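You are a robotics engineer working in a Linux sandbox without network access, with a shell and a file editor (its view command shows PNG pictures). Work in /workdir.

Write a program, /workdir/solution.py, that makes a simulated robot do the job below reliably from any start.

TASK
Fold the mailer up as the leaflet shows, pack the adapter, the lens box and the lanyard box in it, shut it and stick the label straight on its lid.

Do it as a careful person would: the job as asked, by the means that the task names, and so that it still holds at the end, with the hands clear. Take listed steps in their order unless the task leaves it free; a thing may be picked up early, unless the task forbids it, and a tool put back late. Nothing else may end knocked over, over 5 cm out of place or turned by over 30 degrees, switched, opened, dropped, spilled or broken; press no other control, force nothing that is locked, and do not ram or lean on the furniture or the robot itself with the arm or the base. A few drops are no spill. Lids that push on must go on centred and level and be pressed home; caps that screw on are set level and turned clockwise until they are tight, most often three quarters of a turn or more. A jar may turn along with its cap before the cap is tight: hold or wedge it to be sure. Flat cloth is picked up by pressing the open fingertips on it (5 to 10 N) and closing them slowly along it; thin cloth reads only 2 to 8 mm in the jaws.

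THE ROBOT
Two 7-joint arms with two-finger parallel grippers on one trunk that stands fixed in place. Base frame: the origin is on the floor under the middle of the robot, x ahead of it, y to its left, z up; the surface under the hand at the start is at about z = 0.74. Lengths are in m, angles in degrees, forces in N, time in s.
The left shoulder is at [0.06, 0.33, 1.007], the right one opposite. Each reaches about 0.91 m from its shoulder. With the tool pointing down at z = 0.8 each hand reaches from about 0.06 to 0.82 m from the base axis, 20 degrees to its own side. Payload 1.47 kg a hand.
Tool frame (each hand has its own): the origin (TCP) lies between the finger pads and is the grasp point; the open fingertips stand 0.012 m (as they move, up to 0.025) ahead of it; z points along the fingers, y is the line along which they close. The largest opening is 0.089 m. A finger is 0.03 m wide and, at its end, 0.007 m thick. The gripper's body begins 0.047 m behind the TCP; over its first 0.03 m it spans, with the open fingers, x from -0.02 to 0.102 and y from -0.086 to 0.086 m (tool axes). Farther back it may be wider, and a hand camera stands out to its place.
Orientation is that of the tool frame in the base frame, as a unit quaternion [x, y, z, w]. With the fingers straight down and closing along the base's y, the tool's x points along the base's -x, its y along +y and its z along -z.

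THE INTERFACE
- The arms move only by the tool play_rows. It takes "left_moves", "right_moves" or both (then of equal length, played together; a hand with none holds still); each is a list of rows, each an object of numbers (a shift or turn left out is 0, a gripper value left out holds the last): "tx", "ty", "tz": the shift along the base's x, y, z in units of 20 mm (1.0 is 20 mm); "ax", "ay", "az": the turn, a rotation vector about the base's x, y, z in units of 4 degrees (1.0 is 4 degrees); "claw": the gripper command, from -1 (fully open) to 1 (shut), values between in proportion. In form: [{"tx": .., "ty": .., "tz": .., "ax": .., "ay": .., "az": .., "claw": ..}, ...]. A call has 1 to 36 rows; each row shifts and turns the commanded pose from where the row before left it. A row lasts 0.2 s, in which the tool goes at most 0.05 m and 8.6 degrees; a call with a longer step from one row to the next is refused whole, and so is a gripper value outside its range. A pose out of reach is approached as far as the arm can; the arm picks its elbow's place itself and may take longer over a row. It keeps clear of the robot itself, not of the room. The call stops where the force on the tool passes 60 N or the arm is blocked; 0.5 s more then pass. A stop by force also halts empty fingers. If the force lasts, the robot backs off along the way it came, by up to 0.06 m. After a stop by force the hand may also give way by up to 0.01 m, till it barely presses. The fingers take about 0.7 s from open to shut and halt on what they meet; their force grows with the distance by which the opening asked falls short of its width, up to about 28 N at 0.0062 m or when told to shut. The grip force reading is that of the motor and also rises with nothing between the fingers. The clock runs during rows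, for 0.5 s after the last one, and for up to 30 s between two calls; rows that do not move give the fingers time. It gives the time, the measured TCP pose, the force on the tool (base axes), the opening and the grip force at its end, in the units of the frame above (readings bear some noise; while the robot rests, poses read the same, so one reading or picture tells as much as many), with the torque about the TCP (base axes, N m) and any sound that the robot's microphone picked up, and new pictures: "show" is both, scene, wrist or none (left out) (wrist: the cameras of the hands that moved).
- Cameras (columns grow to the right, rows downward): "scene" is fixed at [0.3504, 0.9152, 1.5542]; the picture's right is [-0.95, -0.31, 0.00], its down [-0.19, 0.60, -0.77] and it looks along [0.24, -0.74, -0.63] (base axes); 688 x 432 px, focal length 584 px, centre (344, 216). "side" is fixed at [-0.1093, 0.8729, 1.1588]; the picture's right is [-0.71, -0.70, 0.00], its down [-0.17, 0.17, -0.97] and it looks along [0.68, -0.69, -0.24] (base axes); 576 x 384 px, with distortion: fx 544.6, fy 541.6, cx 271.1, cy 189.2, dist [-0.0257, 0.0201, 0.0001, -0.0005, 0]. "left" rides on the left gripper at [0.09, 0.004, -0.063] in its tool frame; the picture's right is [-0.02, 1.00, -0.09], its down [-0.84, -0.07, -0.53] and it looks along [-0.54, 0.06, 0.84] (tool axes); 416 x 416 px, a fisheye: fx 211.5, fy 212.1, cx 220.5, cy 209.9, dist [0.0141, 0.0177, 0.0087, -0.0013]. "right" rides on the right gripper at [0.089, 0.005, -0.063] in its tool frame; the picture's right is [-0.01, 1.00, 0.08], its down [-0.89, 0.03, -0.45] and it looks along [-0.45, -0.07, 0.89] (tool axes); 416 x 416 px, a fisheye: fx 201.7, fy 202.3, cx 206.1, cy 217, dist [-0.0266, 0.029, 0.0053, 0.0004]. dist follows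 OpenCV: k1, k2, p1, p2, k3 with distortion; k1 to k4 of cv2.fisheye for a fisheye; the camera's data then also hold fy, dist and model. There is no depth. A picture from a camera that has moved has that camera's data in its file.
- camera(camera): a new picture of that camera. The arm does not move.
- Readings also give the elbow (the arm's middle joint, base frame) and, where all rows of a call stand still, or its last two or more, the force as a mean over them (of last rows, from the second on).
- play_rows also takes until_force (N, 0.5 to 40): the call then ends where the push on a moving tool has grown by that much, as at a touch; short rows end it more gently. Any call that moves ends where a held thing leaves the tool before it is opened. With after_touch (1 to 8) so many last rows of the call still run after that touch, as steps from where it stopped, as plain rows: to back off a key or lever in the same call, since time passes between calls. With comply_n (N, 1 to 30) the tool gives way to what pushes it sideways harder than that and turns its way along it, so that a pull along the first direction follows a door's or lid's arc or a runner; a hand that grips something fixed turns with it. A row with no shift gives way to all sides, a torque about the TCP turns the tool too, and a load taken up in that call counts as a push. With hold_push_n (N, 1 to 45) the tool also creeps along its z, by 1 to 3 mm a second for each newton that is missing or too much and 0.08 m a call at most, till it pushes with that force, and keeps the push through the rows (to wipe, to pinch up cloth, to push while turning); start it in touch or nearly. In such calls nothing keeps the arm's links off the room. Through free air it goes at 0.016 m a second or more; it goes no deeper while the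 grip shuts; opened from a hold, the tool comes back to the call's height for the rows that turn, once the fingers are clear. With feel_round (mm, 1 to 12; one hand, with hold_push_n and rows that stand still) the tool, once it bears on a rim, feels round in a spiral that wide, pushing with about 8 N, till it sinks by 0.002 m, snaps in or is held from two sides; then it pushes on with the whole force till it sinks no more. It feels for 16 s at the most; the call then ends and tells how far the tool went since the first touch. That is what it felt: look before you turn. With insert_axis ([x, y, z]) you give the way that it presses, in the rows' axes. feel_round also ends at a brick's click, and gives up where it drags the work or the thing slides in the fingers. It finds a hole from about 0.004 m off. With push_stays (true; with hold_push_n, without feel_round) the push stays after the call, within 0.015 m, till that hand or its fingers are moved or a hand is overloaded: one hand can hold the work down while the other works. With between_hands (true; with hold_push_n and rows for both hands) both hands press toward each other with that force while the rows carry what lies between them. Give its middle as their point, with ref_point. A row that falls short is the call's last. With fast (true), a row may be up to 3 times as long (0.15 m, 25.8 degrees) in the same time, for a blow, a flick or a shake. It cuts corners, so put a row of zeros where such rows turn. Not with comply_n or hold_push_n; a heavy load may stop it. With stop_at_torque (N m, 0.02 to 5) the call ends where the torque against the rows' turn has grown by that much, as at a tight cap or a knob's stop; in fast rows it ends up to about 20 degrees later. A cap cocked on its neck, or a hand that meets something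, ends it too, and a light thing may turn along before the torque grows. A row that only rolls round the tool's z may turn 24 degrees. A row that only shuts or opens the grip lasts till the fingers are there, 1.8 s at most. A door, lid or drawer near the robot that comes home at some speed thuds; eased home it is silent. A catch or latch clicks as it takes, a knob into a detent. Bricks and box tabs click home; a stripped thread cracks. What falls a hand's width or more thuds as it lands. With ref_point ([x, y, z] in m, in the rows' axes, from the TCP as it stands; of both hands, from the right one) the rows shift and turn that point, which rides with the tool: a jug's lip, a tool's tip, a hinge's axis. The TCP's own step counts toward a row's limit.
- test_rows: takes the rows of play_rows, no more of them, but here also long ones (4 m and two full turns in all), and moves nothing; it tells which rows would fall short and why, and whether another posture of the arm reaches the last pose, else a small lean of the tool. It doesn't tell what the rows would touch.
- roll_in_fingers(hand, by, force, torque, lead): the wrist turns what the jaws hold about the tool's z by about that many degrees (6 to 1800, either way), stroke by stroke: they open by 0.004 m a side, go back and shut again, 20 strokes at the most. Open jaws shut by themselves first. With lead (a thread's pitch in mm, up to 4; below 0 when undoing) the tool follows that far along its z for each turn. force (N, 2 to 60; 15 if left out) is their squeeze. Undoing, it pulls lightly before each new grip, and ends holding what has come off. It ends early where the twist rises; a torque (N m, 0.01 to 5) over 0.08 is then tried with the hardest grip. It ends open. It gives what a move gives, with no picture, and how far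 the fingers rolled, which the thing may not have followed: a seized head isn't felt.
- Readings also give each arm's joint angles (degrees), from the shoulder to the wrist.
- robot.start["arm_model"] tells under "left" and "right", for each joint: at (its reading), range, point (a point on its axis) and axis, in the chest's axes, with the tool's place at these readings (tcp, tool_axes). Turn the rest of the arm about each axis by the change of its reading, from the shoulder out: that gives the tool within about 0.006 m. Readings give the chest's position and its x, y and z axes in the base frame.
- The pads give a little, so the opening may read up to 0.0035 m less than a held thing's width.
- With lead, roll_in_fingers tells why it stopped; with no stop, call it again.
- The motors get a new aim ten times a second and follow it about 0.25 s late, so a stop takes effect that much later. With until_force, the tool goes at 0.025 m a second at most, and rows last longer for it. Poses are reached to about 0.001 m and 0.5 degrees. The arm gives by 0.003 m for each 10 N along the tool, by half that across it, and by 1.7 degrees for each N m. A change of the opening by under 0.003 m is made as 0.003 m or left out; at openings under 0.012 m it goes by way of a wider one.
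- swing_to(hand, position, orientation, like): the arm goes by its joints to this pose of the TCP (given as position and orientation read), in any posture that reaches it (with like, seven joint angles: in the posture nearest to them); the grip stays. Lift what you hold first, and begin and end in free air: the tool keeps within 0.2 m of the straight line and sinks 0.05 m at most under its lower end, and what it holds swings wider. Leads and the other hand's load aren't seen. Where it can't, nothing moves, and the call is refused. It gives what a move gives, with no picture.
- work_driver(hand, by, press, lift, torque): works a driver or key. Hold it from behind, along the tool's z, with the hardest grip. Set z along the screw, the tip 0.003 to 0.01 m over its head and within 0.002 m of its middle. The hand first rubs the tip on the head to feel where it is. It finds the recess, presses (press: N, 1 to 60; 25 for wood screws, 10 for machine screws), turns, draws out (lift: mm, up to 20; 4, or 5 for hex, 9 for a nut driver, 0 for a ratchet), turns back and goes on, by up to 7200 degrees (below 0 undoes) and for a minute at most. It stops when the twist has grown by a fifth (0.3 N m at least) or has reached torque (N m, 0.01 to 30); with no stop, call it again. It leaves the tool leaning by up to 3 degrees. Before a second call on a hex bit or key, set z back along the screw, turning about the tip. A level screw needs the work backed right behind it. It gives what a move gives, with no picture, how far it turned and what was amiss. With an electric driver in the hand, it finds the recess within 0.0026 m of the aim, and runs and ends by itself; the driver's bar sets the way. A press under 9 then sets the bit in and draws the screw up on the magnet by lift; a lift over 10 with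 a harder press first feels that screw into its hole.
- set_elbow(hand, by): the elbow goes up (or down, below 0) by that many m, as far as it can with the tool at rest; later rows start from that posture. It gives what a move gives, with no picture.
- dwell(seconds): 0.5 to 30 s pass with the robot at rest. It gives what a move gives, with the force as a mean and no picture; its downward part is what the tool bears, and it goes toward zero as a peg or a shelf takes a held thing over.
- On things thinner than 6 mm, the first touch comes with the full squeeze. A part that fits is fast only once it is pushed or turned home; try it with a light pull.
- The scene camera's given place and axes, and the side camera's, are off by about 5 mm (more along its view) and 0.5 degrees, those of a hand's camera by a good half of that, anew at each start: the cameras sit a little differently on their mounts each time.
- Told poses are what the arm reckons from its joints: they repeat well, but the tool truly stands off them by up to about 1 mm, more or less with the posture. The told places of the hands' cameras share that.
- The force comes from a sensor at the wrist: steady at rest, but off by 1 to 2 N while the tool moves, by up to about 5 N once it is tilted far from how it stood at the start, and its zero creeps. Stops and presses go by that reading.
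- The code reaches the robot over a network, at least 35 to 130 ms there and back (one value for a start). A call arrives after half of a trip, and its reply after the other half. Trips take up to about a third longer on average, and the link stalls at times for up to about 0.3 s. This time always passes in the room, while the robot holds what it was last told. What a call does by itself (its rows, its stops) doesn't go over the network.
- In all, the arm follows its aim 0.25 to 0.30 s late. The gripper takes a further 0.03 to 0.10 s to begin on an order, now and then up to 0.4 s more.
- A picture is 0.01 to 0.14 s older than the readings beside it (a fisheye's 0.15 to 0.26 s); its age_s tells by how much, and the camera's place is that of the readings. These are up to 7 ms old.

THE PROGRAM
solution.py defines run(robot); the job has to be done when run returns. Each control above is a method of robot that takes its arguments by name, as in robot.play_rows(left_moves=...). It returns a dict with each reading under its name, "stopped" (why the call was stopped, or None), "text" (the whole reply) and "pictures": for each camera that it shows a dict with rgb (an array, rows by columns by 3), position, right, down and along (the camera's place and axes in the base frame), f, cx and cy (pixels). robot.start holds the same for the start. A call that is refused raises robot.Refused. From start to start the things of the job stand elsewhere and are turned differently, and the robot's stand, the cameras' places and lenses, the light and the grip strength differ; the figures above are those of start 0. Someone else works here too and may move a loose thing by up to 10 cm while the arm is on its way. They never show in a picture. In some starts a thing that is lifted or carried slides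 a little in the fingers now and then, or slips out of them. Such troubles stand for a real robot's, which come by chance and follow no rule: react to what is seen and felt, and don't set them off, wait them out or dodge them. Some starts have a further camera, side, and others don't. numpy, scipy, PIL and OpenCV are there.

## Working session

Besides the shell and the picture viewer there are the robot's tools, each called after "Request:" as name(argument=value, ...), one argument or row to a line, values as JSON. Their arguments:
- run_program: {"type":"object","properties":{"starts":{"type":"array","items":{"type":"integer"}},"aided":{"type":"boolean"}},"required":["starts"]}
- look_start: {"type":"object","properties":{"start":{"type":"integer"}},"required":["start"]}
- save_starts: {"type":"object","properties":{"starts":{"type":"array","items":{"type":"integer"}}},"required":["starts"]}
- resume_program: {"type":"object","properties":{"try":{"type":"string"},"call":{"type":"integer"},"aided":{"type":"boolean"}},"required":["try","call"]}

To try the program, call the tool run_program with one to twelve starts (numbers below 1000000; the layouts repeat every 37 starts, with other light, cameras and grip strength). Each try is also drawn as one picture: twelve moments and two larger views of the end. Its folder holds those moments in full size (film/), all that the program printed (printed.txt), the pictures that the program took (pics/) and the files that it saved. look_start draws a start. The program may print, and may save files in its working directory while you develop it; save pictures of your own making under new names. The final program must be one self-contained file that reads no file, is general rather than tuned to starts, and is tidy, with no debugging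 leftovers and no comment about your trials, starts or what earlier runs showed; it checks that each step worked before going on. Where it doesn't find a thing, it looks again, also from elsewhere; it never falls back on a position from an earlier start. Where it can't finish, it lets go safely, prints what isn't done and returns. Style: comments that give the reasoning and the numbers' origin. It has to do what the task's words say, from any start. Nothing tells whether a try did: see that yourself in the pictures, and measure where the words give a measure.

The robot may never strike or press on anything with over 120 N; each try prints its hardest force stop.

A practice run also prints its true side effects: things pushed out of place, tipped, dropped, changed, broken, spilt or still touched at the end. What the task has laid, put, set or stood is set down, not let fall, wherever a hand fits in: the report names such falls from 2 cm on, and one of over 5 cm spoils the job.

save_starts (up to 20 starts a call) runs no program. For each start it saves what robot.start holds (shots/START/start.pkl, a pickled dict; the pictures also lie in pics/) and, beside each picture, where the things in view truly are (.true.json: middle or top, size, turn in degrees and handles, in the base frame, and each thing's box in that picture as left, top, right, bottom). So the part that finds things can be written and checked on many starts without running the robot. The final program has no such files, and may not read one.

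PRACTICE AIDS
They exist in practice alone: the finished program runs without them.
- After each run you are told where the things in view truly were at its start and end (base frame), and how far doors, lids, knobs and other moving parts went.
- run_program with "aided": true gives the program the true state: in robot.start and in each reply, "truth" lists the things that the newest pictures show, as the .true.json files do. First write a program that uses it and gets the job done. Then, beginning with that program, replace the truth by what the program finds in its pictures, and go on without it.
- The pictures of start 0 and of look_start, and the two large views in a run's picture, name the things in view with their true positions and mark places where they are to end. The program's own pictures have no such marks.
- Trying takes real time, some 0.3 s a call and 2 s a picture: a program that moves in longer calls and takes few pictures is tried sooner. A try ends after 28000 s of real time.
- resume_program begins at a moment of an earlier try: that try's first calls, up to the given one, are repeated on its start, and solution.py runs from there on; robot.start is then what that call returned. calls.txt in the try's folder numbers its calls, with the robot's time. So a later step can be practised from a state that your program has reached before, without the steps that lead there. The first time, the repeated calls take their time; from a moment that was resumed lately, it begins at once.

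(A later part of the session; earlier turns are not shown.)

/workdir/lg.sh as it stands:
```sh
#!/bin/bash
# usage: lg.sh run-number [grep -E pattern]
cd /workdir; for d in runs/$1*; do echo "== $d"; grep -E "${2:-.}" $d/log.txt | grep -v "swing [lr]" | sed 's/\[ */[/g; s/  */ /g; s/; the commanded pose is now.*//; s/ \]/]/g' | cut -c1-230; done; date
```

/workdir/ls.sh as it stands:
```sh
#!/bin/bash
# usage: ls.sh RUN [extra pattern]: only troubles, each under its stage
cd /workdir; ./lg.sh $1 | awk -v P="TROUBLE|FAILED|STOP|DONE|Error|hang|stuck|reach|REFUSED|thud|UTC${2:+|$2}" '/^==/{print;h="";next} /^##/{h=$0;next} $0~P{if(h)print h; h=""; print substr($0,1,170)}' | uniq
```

```bash
cd /workdir && ./ls.sh 074 ' up |held|pressed|home|ears|wing|down'
```

```text
== runs/074_start3
## 4 fold the back wall call 98 t=190
 111 held L [-75 205 35] w0.0 [0 0 -2] R [18 -18 5] w0.0 [-1 2 30] d[-12.8 -6. 4.5] t0 B=14 LW=29 lid=7 
 113 up L [-66 29 169] w0.0 [0 0 0] R [19 -17 5] w0.0 [-1 0 30] d[-12.8 -5. 4.5] t0 B=6 
TROUBLE Trouble('the back wall has not come up')
 150 held L [-47 219 34] w0.0 [0 0 -1] R [24 -11 5] w0.0 [0 1 30] d[-6.6 4.3 -1.3] t0 B=20 LW=18 lid=4 
 152 up L [-53 50 168] w0.0 [-1 3 0] R [23 -10 5] w0.0 [1 -3 31] d[-6. 8.6 -4.3] t0 B=89 LW=10 lid=7 
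 162 held L [-52 202 73] w0.0 [0 0 0] R [176 -4 4] w69.6 [-2 -2 31] d[1.1 -4.6 0.] t0 LW=10 
 165 pressed L [60 11 38] w0.0 [-4 6 32] R [175 -1 4] w69.6 [1 -3 30] d[-0.5 -1.4 0.] t0 B=143 RW=-6 
 [167] STOP stopped in row 4 (right hand): the held thing left the tool
## 6 fold the left side call 179 t=366
ears [86, 78]
 [222] STOP stopped in row 6 (left hand): the held thing left the tool
 226 home L [-89 -8 76] w0.0 [0 1 0] R [67 58 118] w3.1 [-2 -1 12] d[-1.7 -2.3 -0.1] t0 LBE=77 LI=70 LO=52 LT=37 LW=10 lid=12 
 [231] STOP stopped in row 24 (left hand): the held thing left the tool
 233 home L [-90 -21 75] w0.0 [0 0 0] R [67 47 119] w3.1 [-1 1 12] d[-1.9 -15.3 -0.1] t0 LBE=78 LI=10 LO=24 LT=80 LW=10 lid=2 
 239 home L [-90 -20 75] w0.0 [0 0 0] R [67 48 119] w2.9 [-1 0 12] d[-1.9 -14.3 -0.1] t0 LBE=76 LFE=79 LI=8 LO=17 LT=77 LW=10 lid=2 
TROUBLE Trouble("the side wall's tab has not clicked home")
 273 home L [-90 -5 75] w0.0 [0 0 0] R [67 53 119] w2.9 [-2 0 13] d[-1.9 0.5 -0.6] t0 LBE=75 LFE=80 LI=5 LT=73 LW=10 lid=7 
 279 home L [-91 -5 74] w0.0 [0 0 0] R [67 53 119] w2.9 [-2 1 13] d[-1.9 0.5 -0.6] t0 LBE=69 LFE=80 LI=4 LT=71 LW=10 lid=7 
 285 home L [-90 -5 75] w0.0 [0 1 0] R [67 54 119] w3.1 [-2 0 14] d[-1.9 1.5 -0.6] t0 LBE=65 LFE=79 LI=3 LT=70 LW=10 lid=7 
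TROUBLE Trouble("the side wall's tab has not clicked home")
 327 home L [-89 -5 75] w0.0 [0 0 0] R [68 54 118] w3.1 [-2 1 12] d[-1.6 1. -0.8] t0 LBE=65 LFE=80 LI=4 LT=73 LW=10 lid=8 
 333 home L [-90 -3 74] w0.0 [0 0 0] R [67 55 118] w3.1 [-2 0 10] d[-1.6 2. -0.8] t0 LBE=62 LFE=82 LI=3 LT=70 LW=10 lid=8 
 339 home L [-91 -3 75] w0.0 [0 0 0] R [68 54 118] w3.1 [-2 0 11] d[-1.6 2. -0.8] t0 LBE=60 LFE=81 LI=2 LT=70 LW=10 lid=8 
TROUBLE Trouble("the side wall's tab has not clicked home")
FAILED Trouble("the side wall's tab has not clicked home")
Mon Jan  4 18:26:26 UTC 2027
```

```bash
cd /workdir && wc -l src/*.py dev/*.py && cat mk.sh lg.sh ls.sh
```

```text
    90 src/a_head.py
   256 src/b_arm.py
    77 src/c_model.py
   326 src/d_vision.py
   136 src/e_plan.py
   622 src/f_job.py
   246 src/g_pack.py
    29 dev/aid.py
     2 dev/armstart.py
   110 dev/dbg.py
    24 dev/e1.py
    22 dev/e2.py
    10 dev/e3.py
    18 dev/ed.py
   277 dev/f_job_old.py
    17 dev/geo.py
    54 dev/geom.py
   203 dev/lib0.py
    52 dev/mock.py
    19 dev/mont.py
    35 dev/off.py
    36 dev/p1.py
    16 dev/poses.py
     5 dev/shotsm.py
    16 dev/summ.py
    16 dev/t.py
    13 dev/top.py
    15 dev/util.py
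    27 dev/v1.py
    30 dev/v2.py
    27 dev/x1.py
     5 dev/x10.py
    20 dev/x11.py
    14 dev/x12.py
    15 dev/x13.py
    20 dev/x14.py
    24 dev/x15.py
    19 dev/x16.py
     8 dev/x17.py
    25 dev/x18.py
    42 dev/x2.py
    19 dev/x3.py
    26 dev/x4.py
     9 dev/x5.py
    24 dev/x6.py
    13 dev/x7.py
    17 dev/x8.py
     9 dev/x9.py
    22 dev/xh.py
  3157 total
#!/bin/bash
# usage: mk.sh ['python statements appended']
cd /workdir; (cat src/*.py dev/armstart.py dev/dbg.py; echo; echo "$1") > solution.py && python -c "exec(open('/workdir/solution.py').read())"
#!/bin/bash
# usage: lg.sh run-number [grep -E pattern]
cd /workdir; for d in runs/$1*; do echo "== $d"; grep -E "${2:-.}" $d/log.txt | grep -v "swing [lr]" | sed 's/\[ */[/g; s/  */ /g; s/; the commanded pose is now.*//; s/ \]/]/g' | cut -c1-230; done; date
#!/bin/bash
# usage: ls.sh RUN [extra pattern]: only troubles, each under its stage
cd /workdir; ./lg.sh $1 | awk -v P="TROUBLE|FAILED|STOP|DONE|Error|hang|stuck|reach|REFUSED|thud|UTC${2:+|$2}" '/^==/{print;h="";next} /^##/{h=$0;next} $0~P{if(h)print h; h=""; print substr($0,1,170)}' | uniq
```

```bash
cd /workdir && cat src/a_head.py src/b_arm.py src/c_model.py
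```

```text
import re
from collections import namedtuple
from functools import partial
from itertools import product

import cv2
import numpy as np
from scipy import ndimage, sparse
from scipy.sparse.csgraph import dijkstra
from scipy.spatial.transform import Rotation

HANDS = ("left", "right")
HAND = {-1: "left", 1: "right"}  # the hand that serves each side of the mailer
UP = np.array([0.0, 0.0, 1.0])
DOWN = -UP


class Trouble(Exception):
    """A step did not work; the text says which."""


# ---------------------------------------------------------------- geometry

def vec(*values):
    return np.array(values, float)


def unit(v):
    v = np.asarray(v, float)
    return v / np.linalg.norm(v, axis=-1, keepdims=True)


def sin(degrees):
    return np.sin(np.radians(degrees))


def cos(degrees):
    return np.cos(np.radians(degrees))


def heading(x, y):
    return np.degrees(np.arctan2(y, x))


def wrap(degrees, period=360):
    return (degrees + period / 2) % period - period / 2


def turn(axis, degrees):
    """Rotation matrix about a unit axis."""
    return cv2.Rodrigues(np.asarray(axis, float) * np.radians(degrees))[0]


def turn_between(first, second):
    """Rotation vector, in degrees, that takes one orientation to the other."""
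    return Rotation.from_matrix(second @ first.T).as_rotvec(degrees=True)


def from_rotvec(degrees):
    return cv2.Rodrigues(np.radians(np.asarray(degrees, float)))[0]


def aim(camera, lean_u=0.0, lean_v=0.0):
    """Tool orientation: fingers down and the hand's camera toward the heading
    `camera`, then the wrist leaned over toward +u and +v by so many degrees."""
    upright = turn(UP, camera) @ np.diag([1.0, -1.0, -1.0])
    return from_rotvec([-lean_v, lean_u, 0]) @ upright


class Frame:
    """A level frame (u, v, z) with its origin on the table. With side = -1 it
    is mirrored in u, so that one description of a move serves both hands."""

    def __init__(self, origin, yaw, side=1):
        self.origin, self.yaw, self.side = np.array(origin, float), float(yaw), side
        self.axes = turn(UP, yaw) @ np.diag([side, 1.0, 1.0])

    def mirrored(self, side):
        return Frame(self.origin, self.yaw, side)

    def point(self, local):
        return self.origin + np.asarray(local, float) @ self.axes.T

    def local(self, point):
        return (np.asarray(point, float) - self.origin) @ self.axes

    def orient(self, tool):
        return self.axes @ tool @ np.diag([1.0, self.side, 1.0])


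# ---------------------------------------------------------------- the arms

OPEN = 88.8  # the jaws' largest opening
WRIST = 270.0  # from the fingertips back to the wrist
FINGER = vec(15, 6.5)  # half a fingertip's width, and its thickness
# N m per radian at each joint, from pressing the hands on a table and
# comparing the commanded with the measured pose.
JOINT_STIFFNESS = vec(900, 1250, 900, 850, 850, 700, 700)
TOOL_GIVE = vec(0.15, 0.15, 0.3)  # mm per N along the tool's axes (data sheet)

# A commanded TCP pose, the jaws' opening and the least number of rows to it.
Way = namedtuple("Way", "position tool opening rows", defaults=(None, None, None, 1))
PAUSE = Way(rows=2)  # two still rows make the force reading a mean
SHORT = re.compile(r"out of reach.*?short by ([\d.]+) m and ([\d.]+) degrees")


def finger_length(opening):
    """How far the fingertips stand ahead of the TCP: 12 mm when open; they
    swing on 55 mm links that then stand 35.5 mm out and 42 mm ahead."""
    return 12.0 - 42.0 + np.sqrt(55.0**2 - (35.5 - (OPEN - opening) / 2) ** 2)


class Arm:
    """Kinematics of one arm, from the model that the robot gives."""

    def __init__(self, start, hand):
        model = start["arm_model"][hand]
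        chest = np.array(start["chest position"])
        self.zero = np.array(model["at"])
        self.limits = np.array(model["range"]).T + [[3], [-3]]
        self.limits[0, 3] = 35.0  # the elbow is stretched at about 23 degrees; keep some bend
        self.limits[:, 6] = -720, 720  # the last joint is wrapped into its range afterwards
        self.points = 1000 * (np.array(model["point"]) + chest)
        self.axes = unit(model["axis"])
        self.tcp = 1000 * (np.array(model["tcp"]) + chest)
        self.tool = Rotation.from_matrix(np.array(model["tool_axes"]).T).as_matrix()
        self.shoulder = self.points[0]

    def forward(self, joints):
        """TCP, tool orientation, and a point on and the axis of each joint."""
        rotation, shift, points, axes = np.eye(3), np.zeros(3), [], []
        for point, axis, angle in zip(self.points, self.axes, joints - self.zero):
            points.append(rotation @ point + shift)
            axes.append(rotation @ axis)
            step = turn(axis, angle)
            shift = shift + rotation @ (point - step @ point)
            rotation = rotation @ step
        return rotation @ self.tcp + shift, rotation @ self.tool, np.array(points), np.array(axes)

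    def solve(self, position, tool, joints, tidy=False):
        """Joint angles for a pose, near the given ones, and the miss in mm.
        With `tidy`, the spare freedom keeps the elbow up and the last joint
        off its stops."""
        joints = np.array(joints, float)
        for count in range(45):
            tcp, now, points, axes = self.forward(joints)
            error = np.r_[position - tcp, 300 * np.radians(turn_between(now, tool))]
            tidying = tidy and count < 25
            if np.linalg.norm(error) < 0.1 and not tidying:
                break
            jacobian = np.vstack([np.cross(axes, tcp - points).T, 300 * axes.T])
            for _ in range(2):  # the second time without joints that press on a stop
                inverse = jacobian.T @ np.linalg.inv(jacobian @ jacobian.T + 100 * np.eye(6))
                step = np.degrees(inverse @ error)
                jacobian[:, joints == np.where(step < 0, *self.limits)] = 0
            if tidying:
                wish = np.zeros(7)
                wish[2] = -0.3 * joints[2]
                wish[6] = np.clip(joints[6], -150, 150) - joints[6]
                step += wish - inverse @ jacobian @ wish
            joints = np.clip(joints + step * min(1.0, 20 / (np.abs(step).max() + 1e-9)), *self.limits)
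        return joints, np.linalg.norm(error)

    def posture(self, position, tool):
        """The elbow-up joint angles for a pose, and the miss in mm."""
        wrist = position - 250 * tool[:, 2] - self.shoulder
        seed = vec(heading(*wrist[:2]) * self.axes[0, 2], 20, 0, 95, 0, 65, 0)
        now = self.forward(seed)
        seed[6] = turn_between(now[1], tool) @ now[3][6]
        joints, _ = self.solve(position, tool, seed)
        joints[6] = wrap(joints[6])
        return self.solve(position, tool, joints, tidy=True)

    def give(self, joints, force):
        """How far the TCP yields to a force on the tool."""
        tcp, tool, points, axes = self.forward(joints)
        jacobian = np.cross(axes, tcp - points).T
        in_joints = jacobian @ (jacobian.T @ force / JOINT_STIFFNESS) / 1000
        return in_joints + tool @ (tool.T @ force * TOOL_GIVE)


class Hands:
    """Moves the hands through waypoints. Rows are steps from the commanded
    pose, which differs from the measured one under load, so it is tracked."""

    def __init__(self, robot):
        self.robot, self.reply = robot, robot.start
        self.arms = {hand: Arm(robot.start, hand) for hand in HANDS}
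        self.command = {hand: Way(self.position(hand), self.tool(hand), self.opening(hand))
                        for hand in HANDS}
        self.clicks = 0

    def call(self, control, **arguments):
        self.reply = control(**arguments)
        self.clicks += "click" in self.reply["text"]

    def position(self, hand):
        return 1000 * np.array(self.reply[hand + "_position"])

    def tool(self, hand):
        return Rotation.from_quat(self.reply[hand + "_orientation"]).as_matrix()

    def opening(self, hand):
        return 1000 * self.reply[hand + "_gripper_width"]

    def force(self, hand):
        return np.array(self.reply[hand + "_ft_force"])

    def joints(self, hand):
        return np.array(self.reply[hand + "_joint angles"])

    def fingertips(self, hand):
        return self.position(hand) + self.tool(hand)[:, 2] * finger_length(self.opening(hand))

    def balls(self, looking):
        """Middles and radii of balls that cover what a hand's camera sees of the arms."""
        balls = []
        for hand in HANDS:
            tip, (_, across, along) = self.fingertips(hand), self.tool(hand).T
            for (back, out, radius), sign in product(((8, 3, 21), (24, 6, 21), (42, 8, 23), (66, 14, 28)), (-1, 1)):
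                balls.append((tip - back * along + sign * (self.opening(hand) / 2 + out) * across, radius))
            balls += [(tip - 112 * along + out * across, 50) for out in (-45, -15, 15, 45)]
            if hand != looking:
                wrist, elbow = tip - WRIST * along, 1000 * np.array(self.reply[hand + "_elbow"])
                balls += [(tip - 100 * along + out * self.tool(hand)[:, 0], 28) for out in (60, 95)]
                balls += [(place, 60) for place in np.linspace(tip - 150 * along, wrist, 4)]
                balls += [(place, 70) for place in np.linspace(wrist, elbow, 7)]
        return balls

    def way(self, hand, frame, tip, tool, opening=0.0, pad=None, corner=None, push=None, rows=1):
        """The waypoint that puts the middle between the fingertips at `tip`.
        With `pad`, a direction, it is the pad's end of the finger on that side,
        and with `corner` the fingertips' foremost corner in that direction."""
        offset = vec(0, 0, finger_length(opening))
        if pad is not None:
            offset[1] = np.sign(pad @ tool[:, 1]) * opening / 2
        if corner is not None:
            offset[:2] = np.clip(10 * (corner @ tool[:, :2]), -1, 1) * (FINGER + (0, opening / 2))
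        tool = frame.orient(tool)
        way = Way(frame.point(tip) - tool @ (offset * (1, frame.side, 1)), tool, opening, rows)
        return way if push is None else self.pushing(hand, way, frame.axes @ push)

    def pushing(self, hand, way, force):
        """The waypoint moved as far into the work as makes that force."""
        joints, _ = self.arms[hand].solve(way.position, way.tool, self.joints(hand))
        return way._replace(position=way.position + self.arms[hand].give(joints, force))

    def _steps(self, hand, ways, stride):
        """One waypoint a row; a row may turn 8.6 degrees at the most. Going down
        is slow, so that the force stop acts in time if something is in the way."""
        last, steps = self.command[hand], []
        for way in ways:
            way = Way(*(old if new is None else new for old, new in zip(last, way)))
            shift, rotvec = way.position - last.position, turn_between(last.tool, way.tool)
            rows = int(np.ceil(max(way.rows, np.linalg.norm(shift) / stride, -shift[2] / 16,
                                   np.linalg.norm(rotvec) / 8.4) - 1e-6))
            for part in np.arange(1, rows + 1) / rows:
                steps.append(Way(last.position + part * shift, from_rotvec(part * rotvec) @ last.tool,
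                                 last.opening + part * (way.opening - last.opening)))
            last = way
        return steps

    @staticmethod
    def _row(last, way):
        values = np.r_[(way.position - last.position) / 20, turn_between(last.tool, way.tool) / 4]
        row = dict(zip(("tx", "ty", "tz", "ax", "ay", "az"), values.tolist()))
        if abs(way.opening - last.opening) > 1e-6:
            row["claw"] = float(np.clip(1 - 2 * way.opening / OPEN, -1, 1))
        return row

    def move(self, paths, stride=40.0, carrying=False, **options):
        """Plays {hand: waypoints}. Returns why it was stopped, or None.

        The robot stops when something leaves its fingers. A flap that they
        only brush counts too, so the move goes on unless `carrying`. It also
        goes on after a row that is only just out of reach."""
        while any(paths.values()):
            steps = {hand: self._steps(hand, paths.get(hand, []), stride) for hand in HANDS}
            count = min(36, max(map(len, steps.values())))  # a call takes 36 rows
            parts = {hand: [self.command[hand]] + steps[hand][:count] for hand in HANDS}
            parts = {hand: part + part[-1:] * (count + 1 - len(part)) for hand, part in parts.items()}
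            rows = {hand + "_moves": [self._row(*pair) for pair in zip(parts[hand], parts[hand][1:])]
                    for hand in HANDS if steps[hand]}
            self.call(self.robot.play_rows, **rows, **options)
            stopped, short = self.reply["stopped"], SHORT.search(self.reply["text"])
            told = re.search(r"row (\d+)", stopped or (short[0] if short else ""))
            row = int(told[1]) if told else count
            for hand, part in parts.items():
                self.command[hand] = part[row]
                if stopped or f"{hand} hand out of reach" in self.reply["text"]:
                    self._after_stop(hand, stopped or "", part[row - bool(stopped)], part[row])
            if stopped and (carrying or "left the tool" not in stopped):
                return stopped
            if short and (float(short[1]) > 0.015 or float(short[2]) > 12):
                return short[0]
            paths = {hand: [parts[hand][row]] * bool(stopped) + steps[hand][row:] for hand in HANDS}
        return None

    def _after_stop(self, hand, stopped, before, after):
        """Follows what the robot says it has done with the commanded pose."""
        if "row's line" in stopped:
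            along = after.position - before.position
            part = (self.position(hand) - before.position) @ along / (along @ along + 1e-9)
            self.command[hand] = after._replace(position=before.position + part * along)
        else:
            self.command[hand] = Way(self.position(hand), self.tool(hand), before.opening)

    def swing(self, hand, way):
        """Goes by the joints, through free air, to a pose in a tidy posture."""
        like, _ = self.arms[hand].posture(way.position, way.tool)
        if np.abs(like - self.joints(hand)).max() < 20:
            return
        try:
            self.call(self.robot.swing_to, hand=hand, position=(way.position / 1000).tolist(),
                      orientation=Rotation.from_matrix(way.tool).as_quat().tolist(), like=like.tolist())
        except self.robot.Refused:
            return
        if self.reply["stopped"]:
            for each in HANDS:
                self._after_stop(each, self.reply["stopped"], self.command[each], None)
        else:
            self.command[hand] = way._replace(opening=self.command[hand].opening)

    def travel(self, hand, way, height, carrying=False):
        """Goes up to a height, straight across and down to a pose.

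        A swing may dip by 80 mm, so the way across is made of rows. They turn
        the tool as evenly turning joints would, which keeps the wrist off its
        stops; a swing on the spot then sets the elbow right."""
        arm, now = self.arms[hand], self.command[hand]
        if (np.linalg.norm(way.position - now.position) < 30
                and np.abs(arm.posture(way.position, way.tool)[0] - self.joints(hand)).max() < 25):
            return self.move({hand: [way]}, carrying=carrying)
        first, last = (place + UP * max(0, height - place[2]) for place in (now.position, way.position))
        joints, (goal, _) = self.joints(hand), arm.posture(last, way.tool)
        count = int(max(np.abs(goal - joints).max() / 24, np.linalg.norm(last - first) / 120)) + 1
        across = [Way(first + part * (last - first), arm.forward(joints + part * (goal - joints))[1])
                  for part in np.arange(1, count) / count]
        stopped = self.move({hand: [Way(first), *across, way._replace(position=last)]}, carrying=carrying)
        if stopped and "out of reach" not in stopped:
            return stopped
        self.swing(hand, Way(last, way.tool))
        if np.allclose(self.command[hand].position, way.position):
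            return None
        return self.move({hand: [way._replace(position=last), way]}, carrying=carrying)

# ---------------------------------------------------------------- the mailer

CARD = 2.8       # thickness of the board
HALF_U = 93.3    # from the middle of the base to the side walls' creases
HALF_V = 46.5    # from the middle of the base to the long walls' creases
WALL = 58.0      # height of a wall, crease to crease
LID = 90.0       # from the lid's hinge to the tuck flap's crease

Panel = namedtuple("Panel", "parent pivot axis outline")


def die_cut():
    """The blank's panels as measured on rectified pictures of it. u points to
    the right and v toward the lid; parents come before their children."""

    def whole(half):
        return half + [(-u, v) for u, v in reversed(half)]

    panels = {
        "base": (None, (0, 0), (1, 0), whole([(HALF_U, -HALF_V), (HALF_U, HALF_V)])),
        "front": ("base", (0, -HALF_V), (-1, 0),
                  whole([(4, -94), (9, -98), (11, -104.5), (90, -104.5), (90, -HALF_V)])),
        "back": ("base", (0, HALF_V), (1, 0), whole([(90, HALF_V), (90, 104.5)])),
        "lid": ("back", (0, 104.5), (1, 0), whole([(82.3, 104.5), (82.3, 194.5)])),
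        "tuck": ("lid", (0, 194.5), (1, 0),
                 whole([(76.5, 194.5), (76.5, 227), (74.5, 236), (69, 242.5), (60, 245)])),
    }
    ear = [(90, 50), (128, 50), (132, 54), (132, 88), (106, 102.3), (90, 102.3)]
    wing = [(82.3, 107.5), (95, 111), (108, 120), (120, 133), (131, 149), (131, 171), (82.3, 188)]
    for side, name in HAND.items():
        for part, parent, crease, outline in (
                ("front ear", "front", 90, [(u, -v) for u, v in ear]),
                ("back ear", "back", 90, ear),
                ("wing", "lid", 82.3, wing),
                ("outer", "base", HALF_U, [(HALF_U, -48), (151.3, -48), (151.3, 48), (HALF_U, 48)]),
                ("top", name + " outer", 151.3,
                 [(151.3, -43.7), (158.1, -43.7), (158.1, 43.7), (151.3, 43.7)]),
                ("inner", name + " top", 158.1,
                 [(158.1, -43.7), (214, -40.7), (214, 40.7), (158.1, 43.7)])):
            panels[f"{name} {part}"] = (parent, (side * crease, 0), (0, -side),
                                        [(side * u, v) for u, v in outline])
    return {name: Panel(parent, vec(*pivot, CARD / 2), vec(*axis, 0),
                        np.array([(u, v, CARD / 2) for u, v in outline]))
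            for name, (parent, pivot, axis, outline) in panels.items()}


PANELS = die_cut()


def panel_poses(angles):
    """Rotation and shift of each panel when the creases stand at `angles`."""
    poses = {}
    for name, panel in PANELS.items():
        rotation, shift = poses[panel.parent] if panel.parent else (np.eye(3), np.zeros(3))
        fold = turn(panel.axis, angles.get(name, 0.0))
        poses[name] = (rotation @ fold, shift + rotation @ (panel.pivot - fold @ panel.pivot))
    return poses


def folded(angles, name, u, v, above=0.0):
    """Where the flat blank's point (u, v) of a panel is after folding; `above`
    counts from the board's middle toward the face that lay upward."""
    rotation, shift = panel_poses(angles)[name]
    return rotation @ vec(u, v, CARD / 2 + above) + shift


BOX_TOP = WALL + CARD
LABEL_U = 15.0  # the leaflet shows the label this far right of the lid's middle
LABEL_SIZE = vec(80, 60, 0)
LABEL_HEIGHT = 75.5
# The feeder, in the frame of the label that lies on it, with v toward the feeder.
FEEDER_SIZE = vec(119, 109, 74)
FEEDER_MIDDLE = vec(0, 57, 0)
# Usual width, length and height; the true ones are fitted.
ITEMS = {"lens box": (40, 58, 22.5), "lanyard box": (35.5, 61.5, 18), "adapter": (40, 52, 27)}
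TRAY_SIZE = (126, 290, 10)
TRAY_FLOOR = 4.0
```

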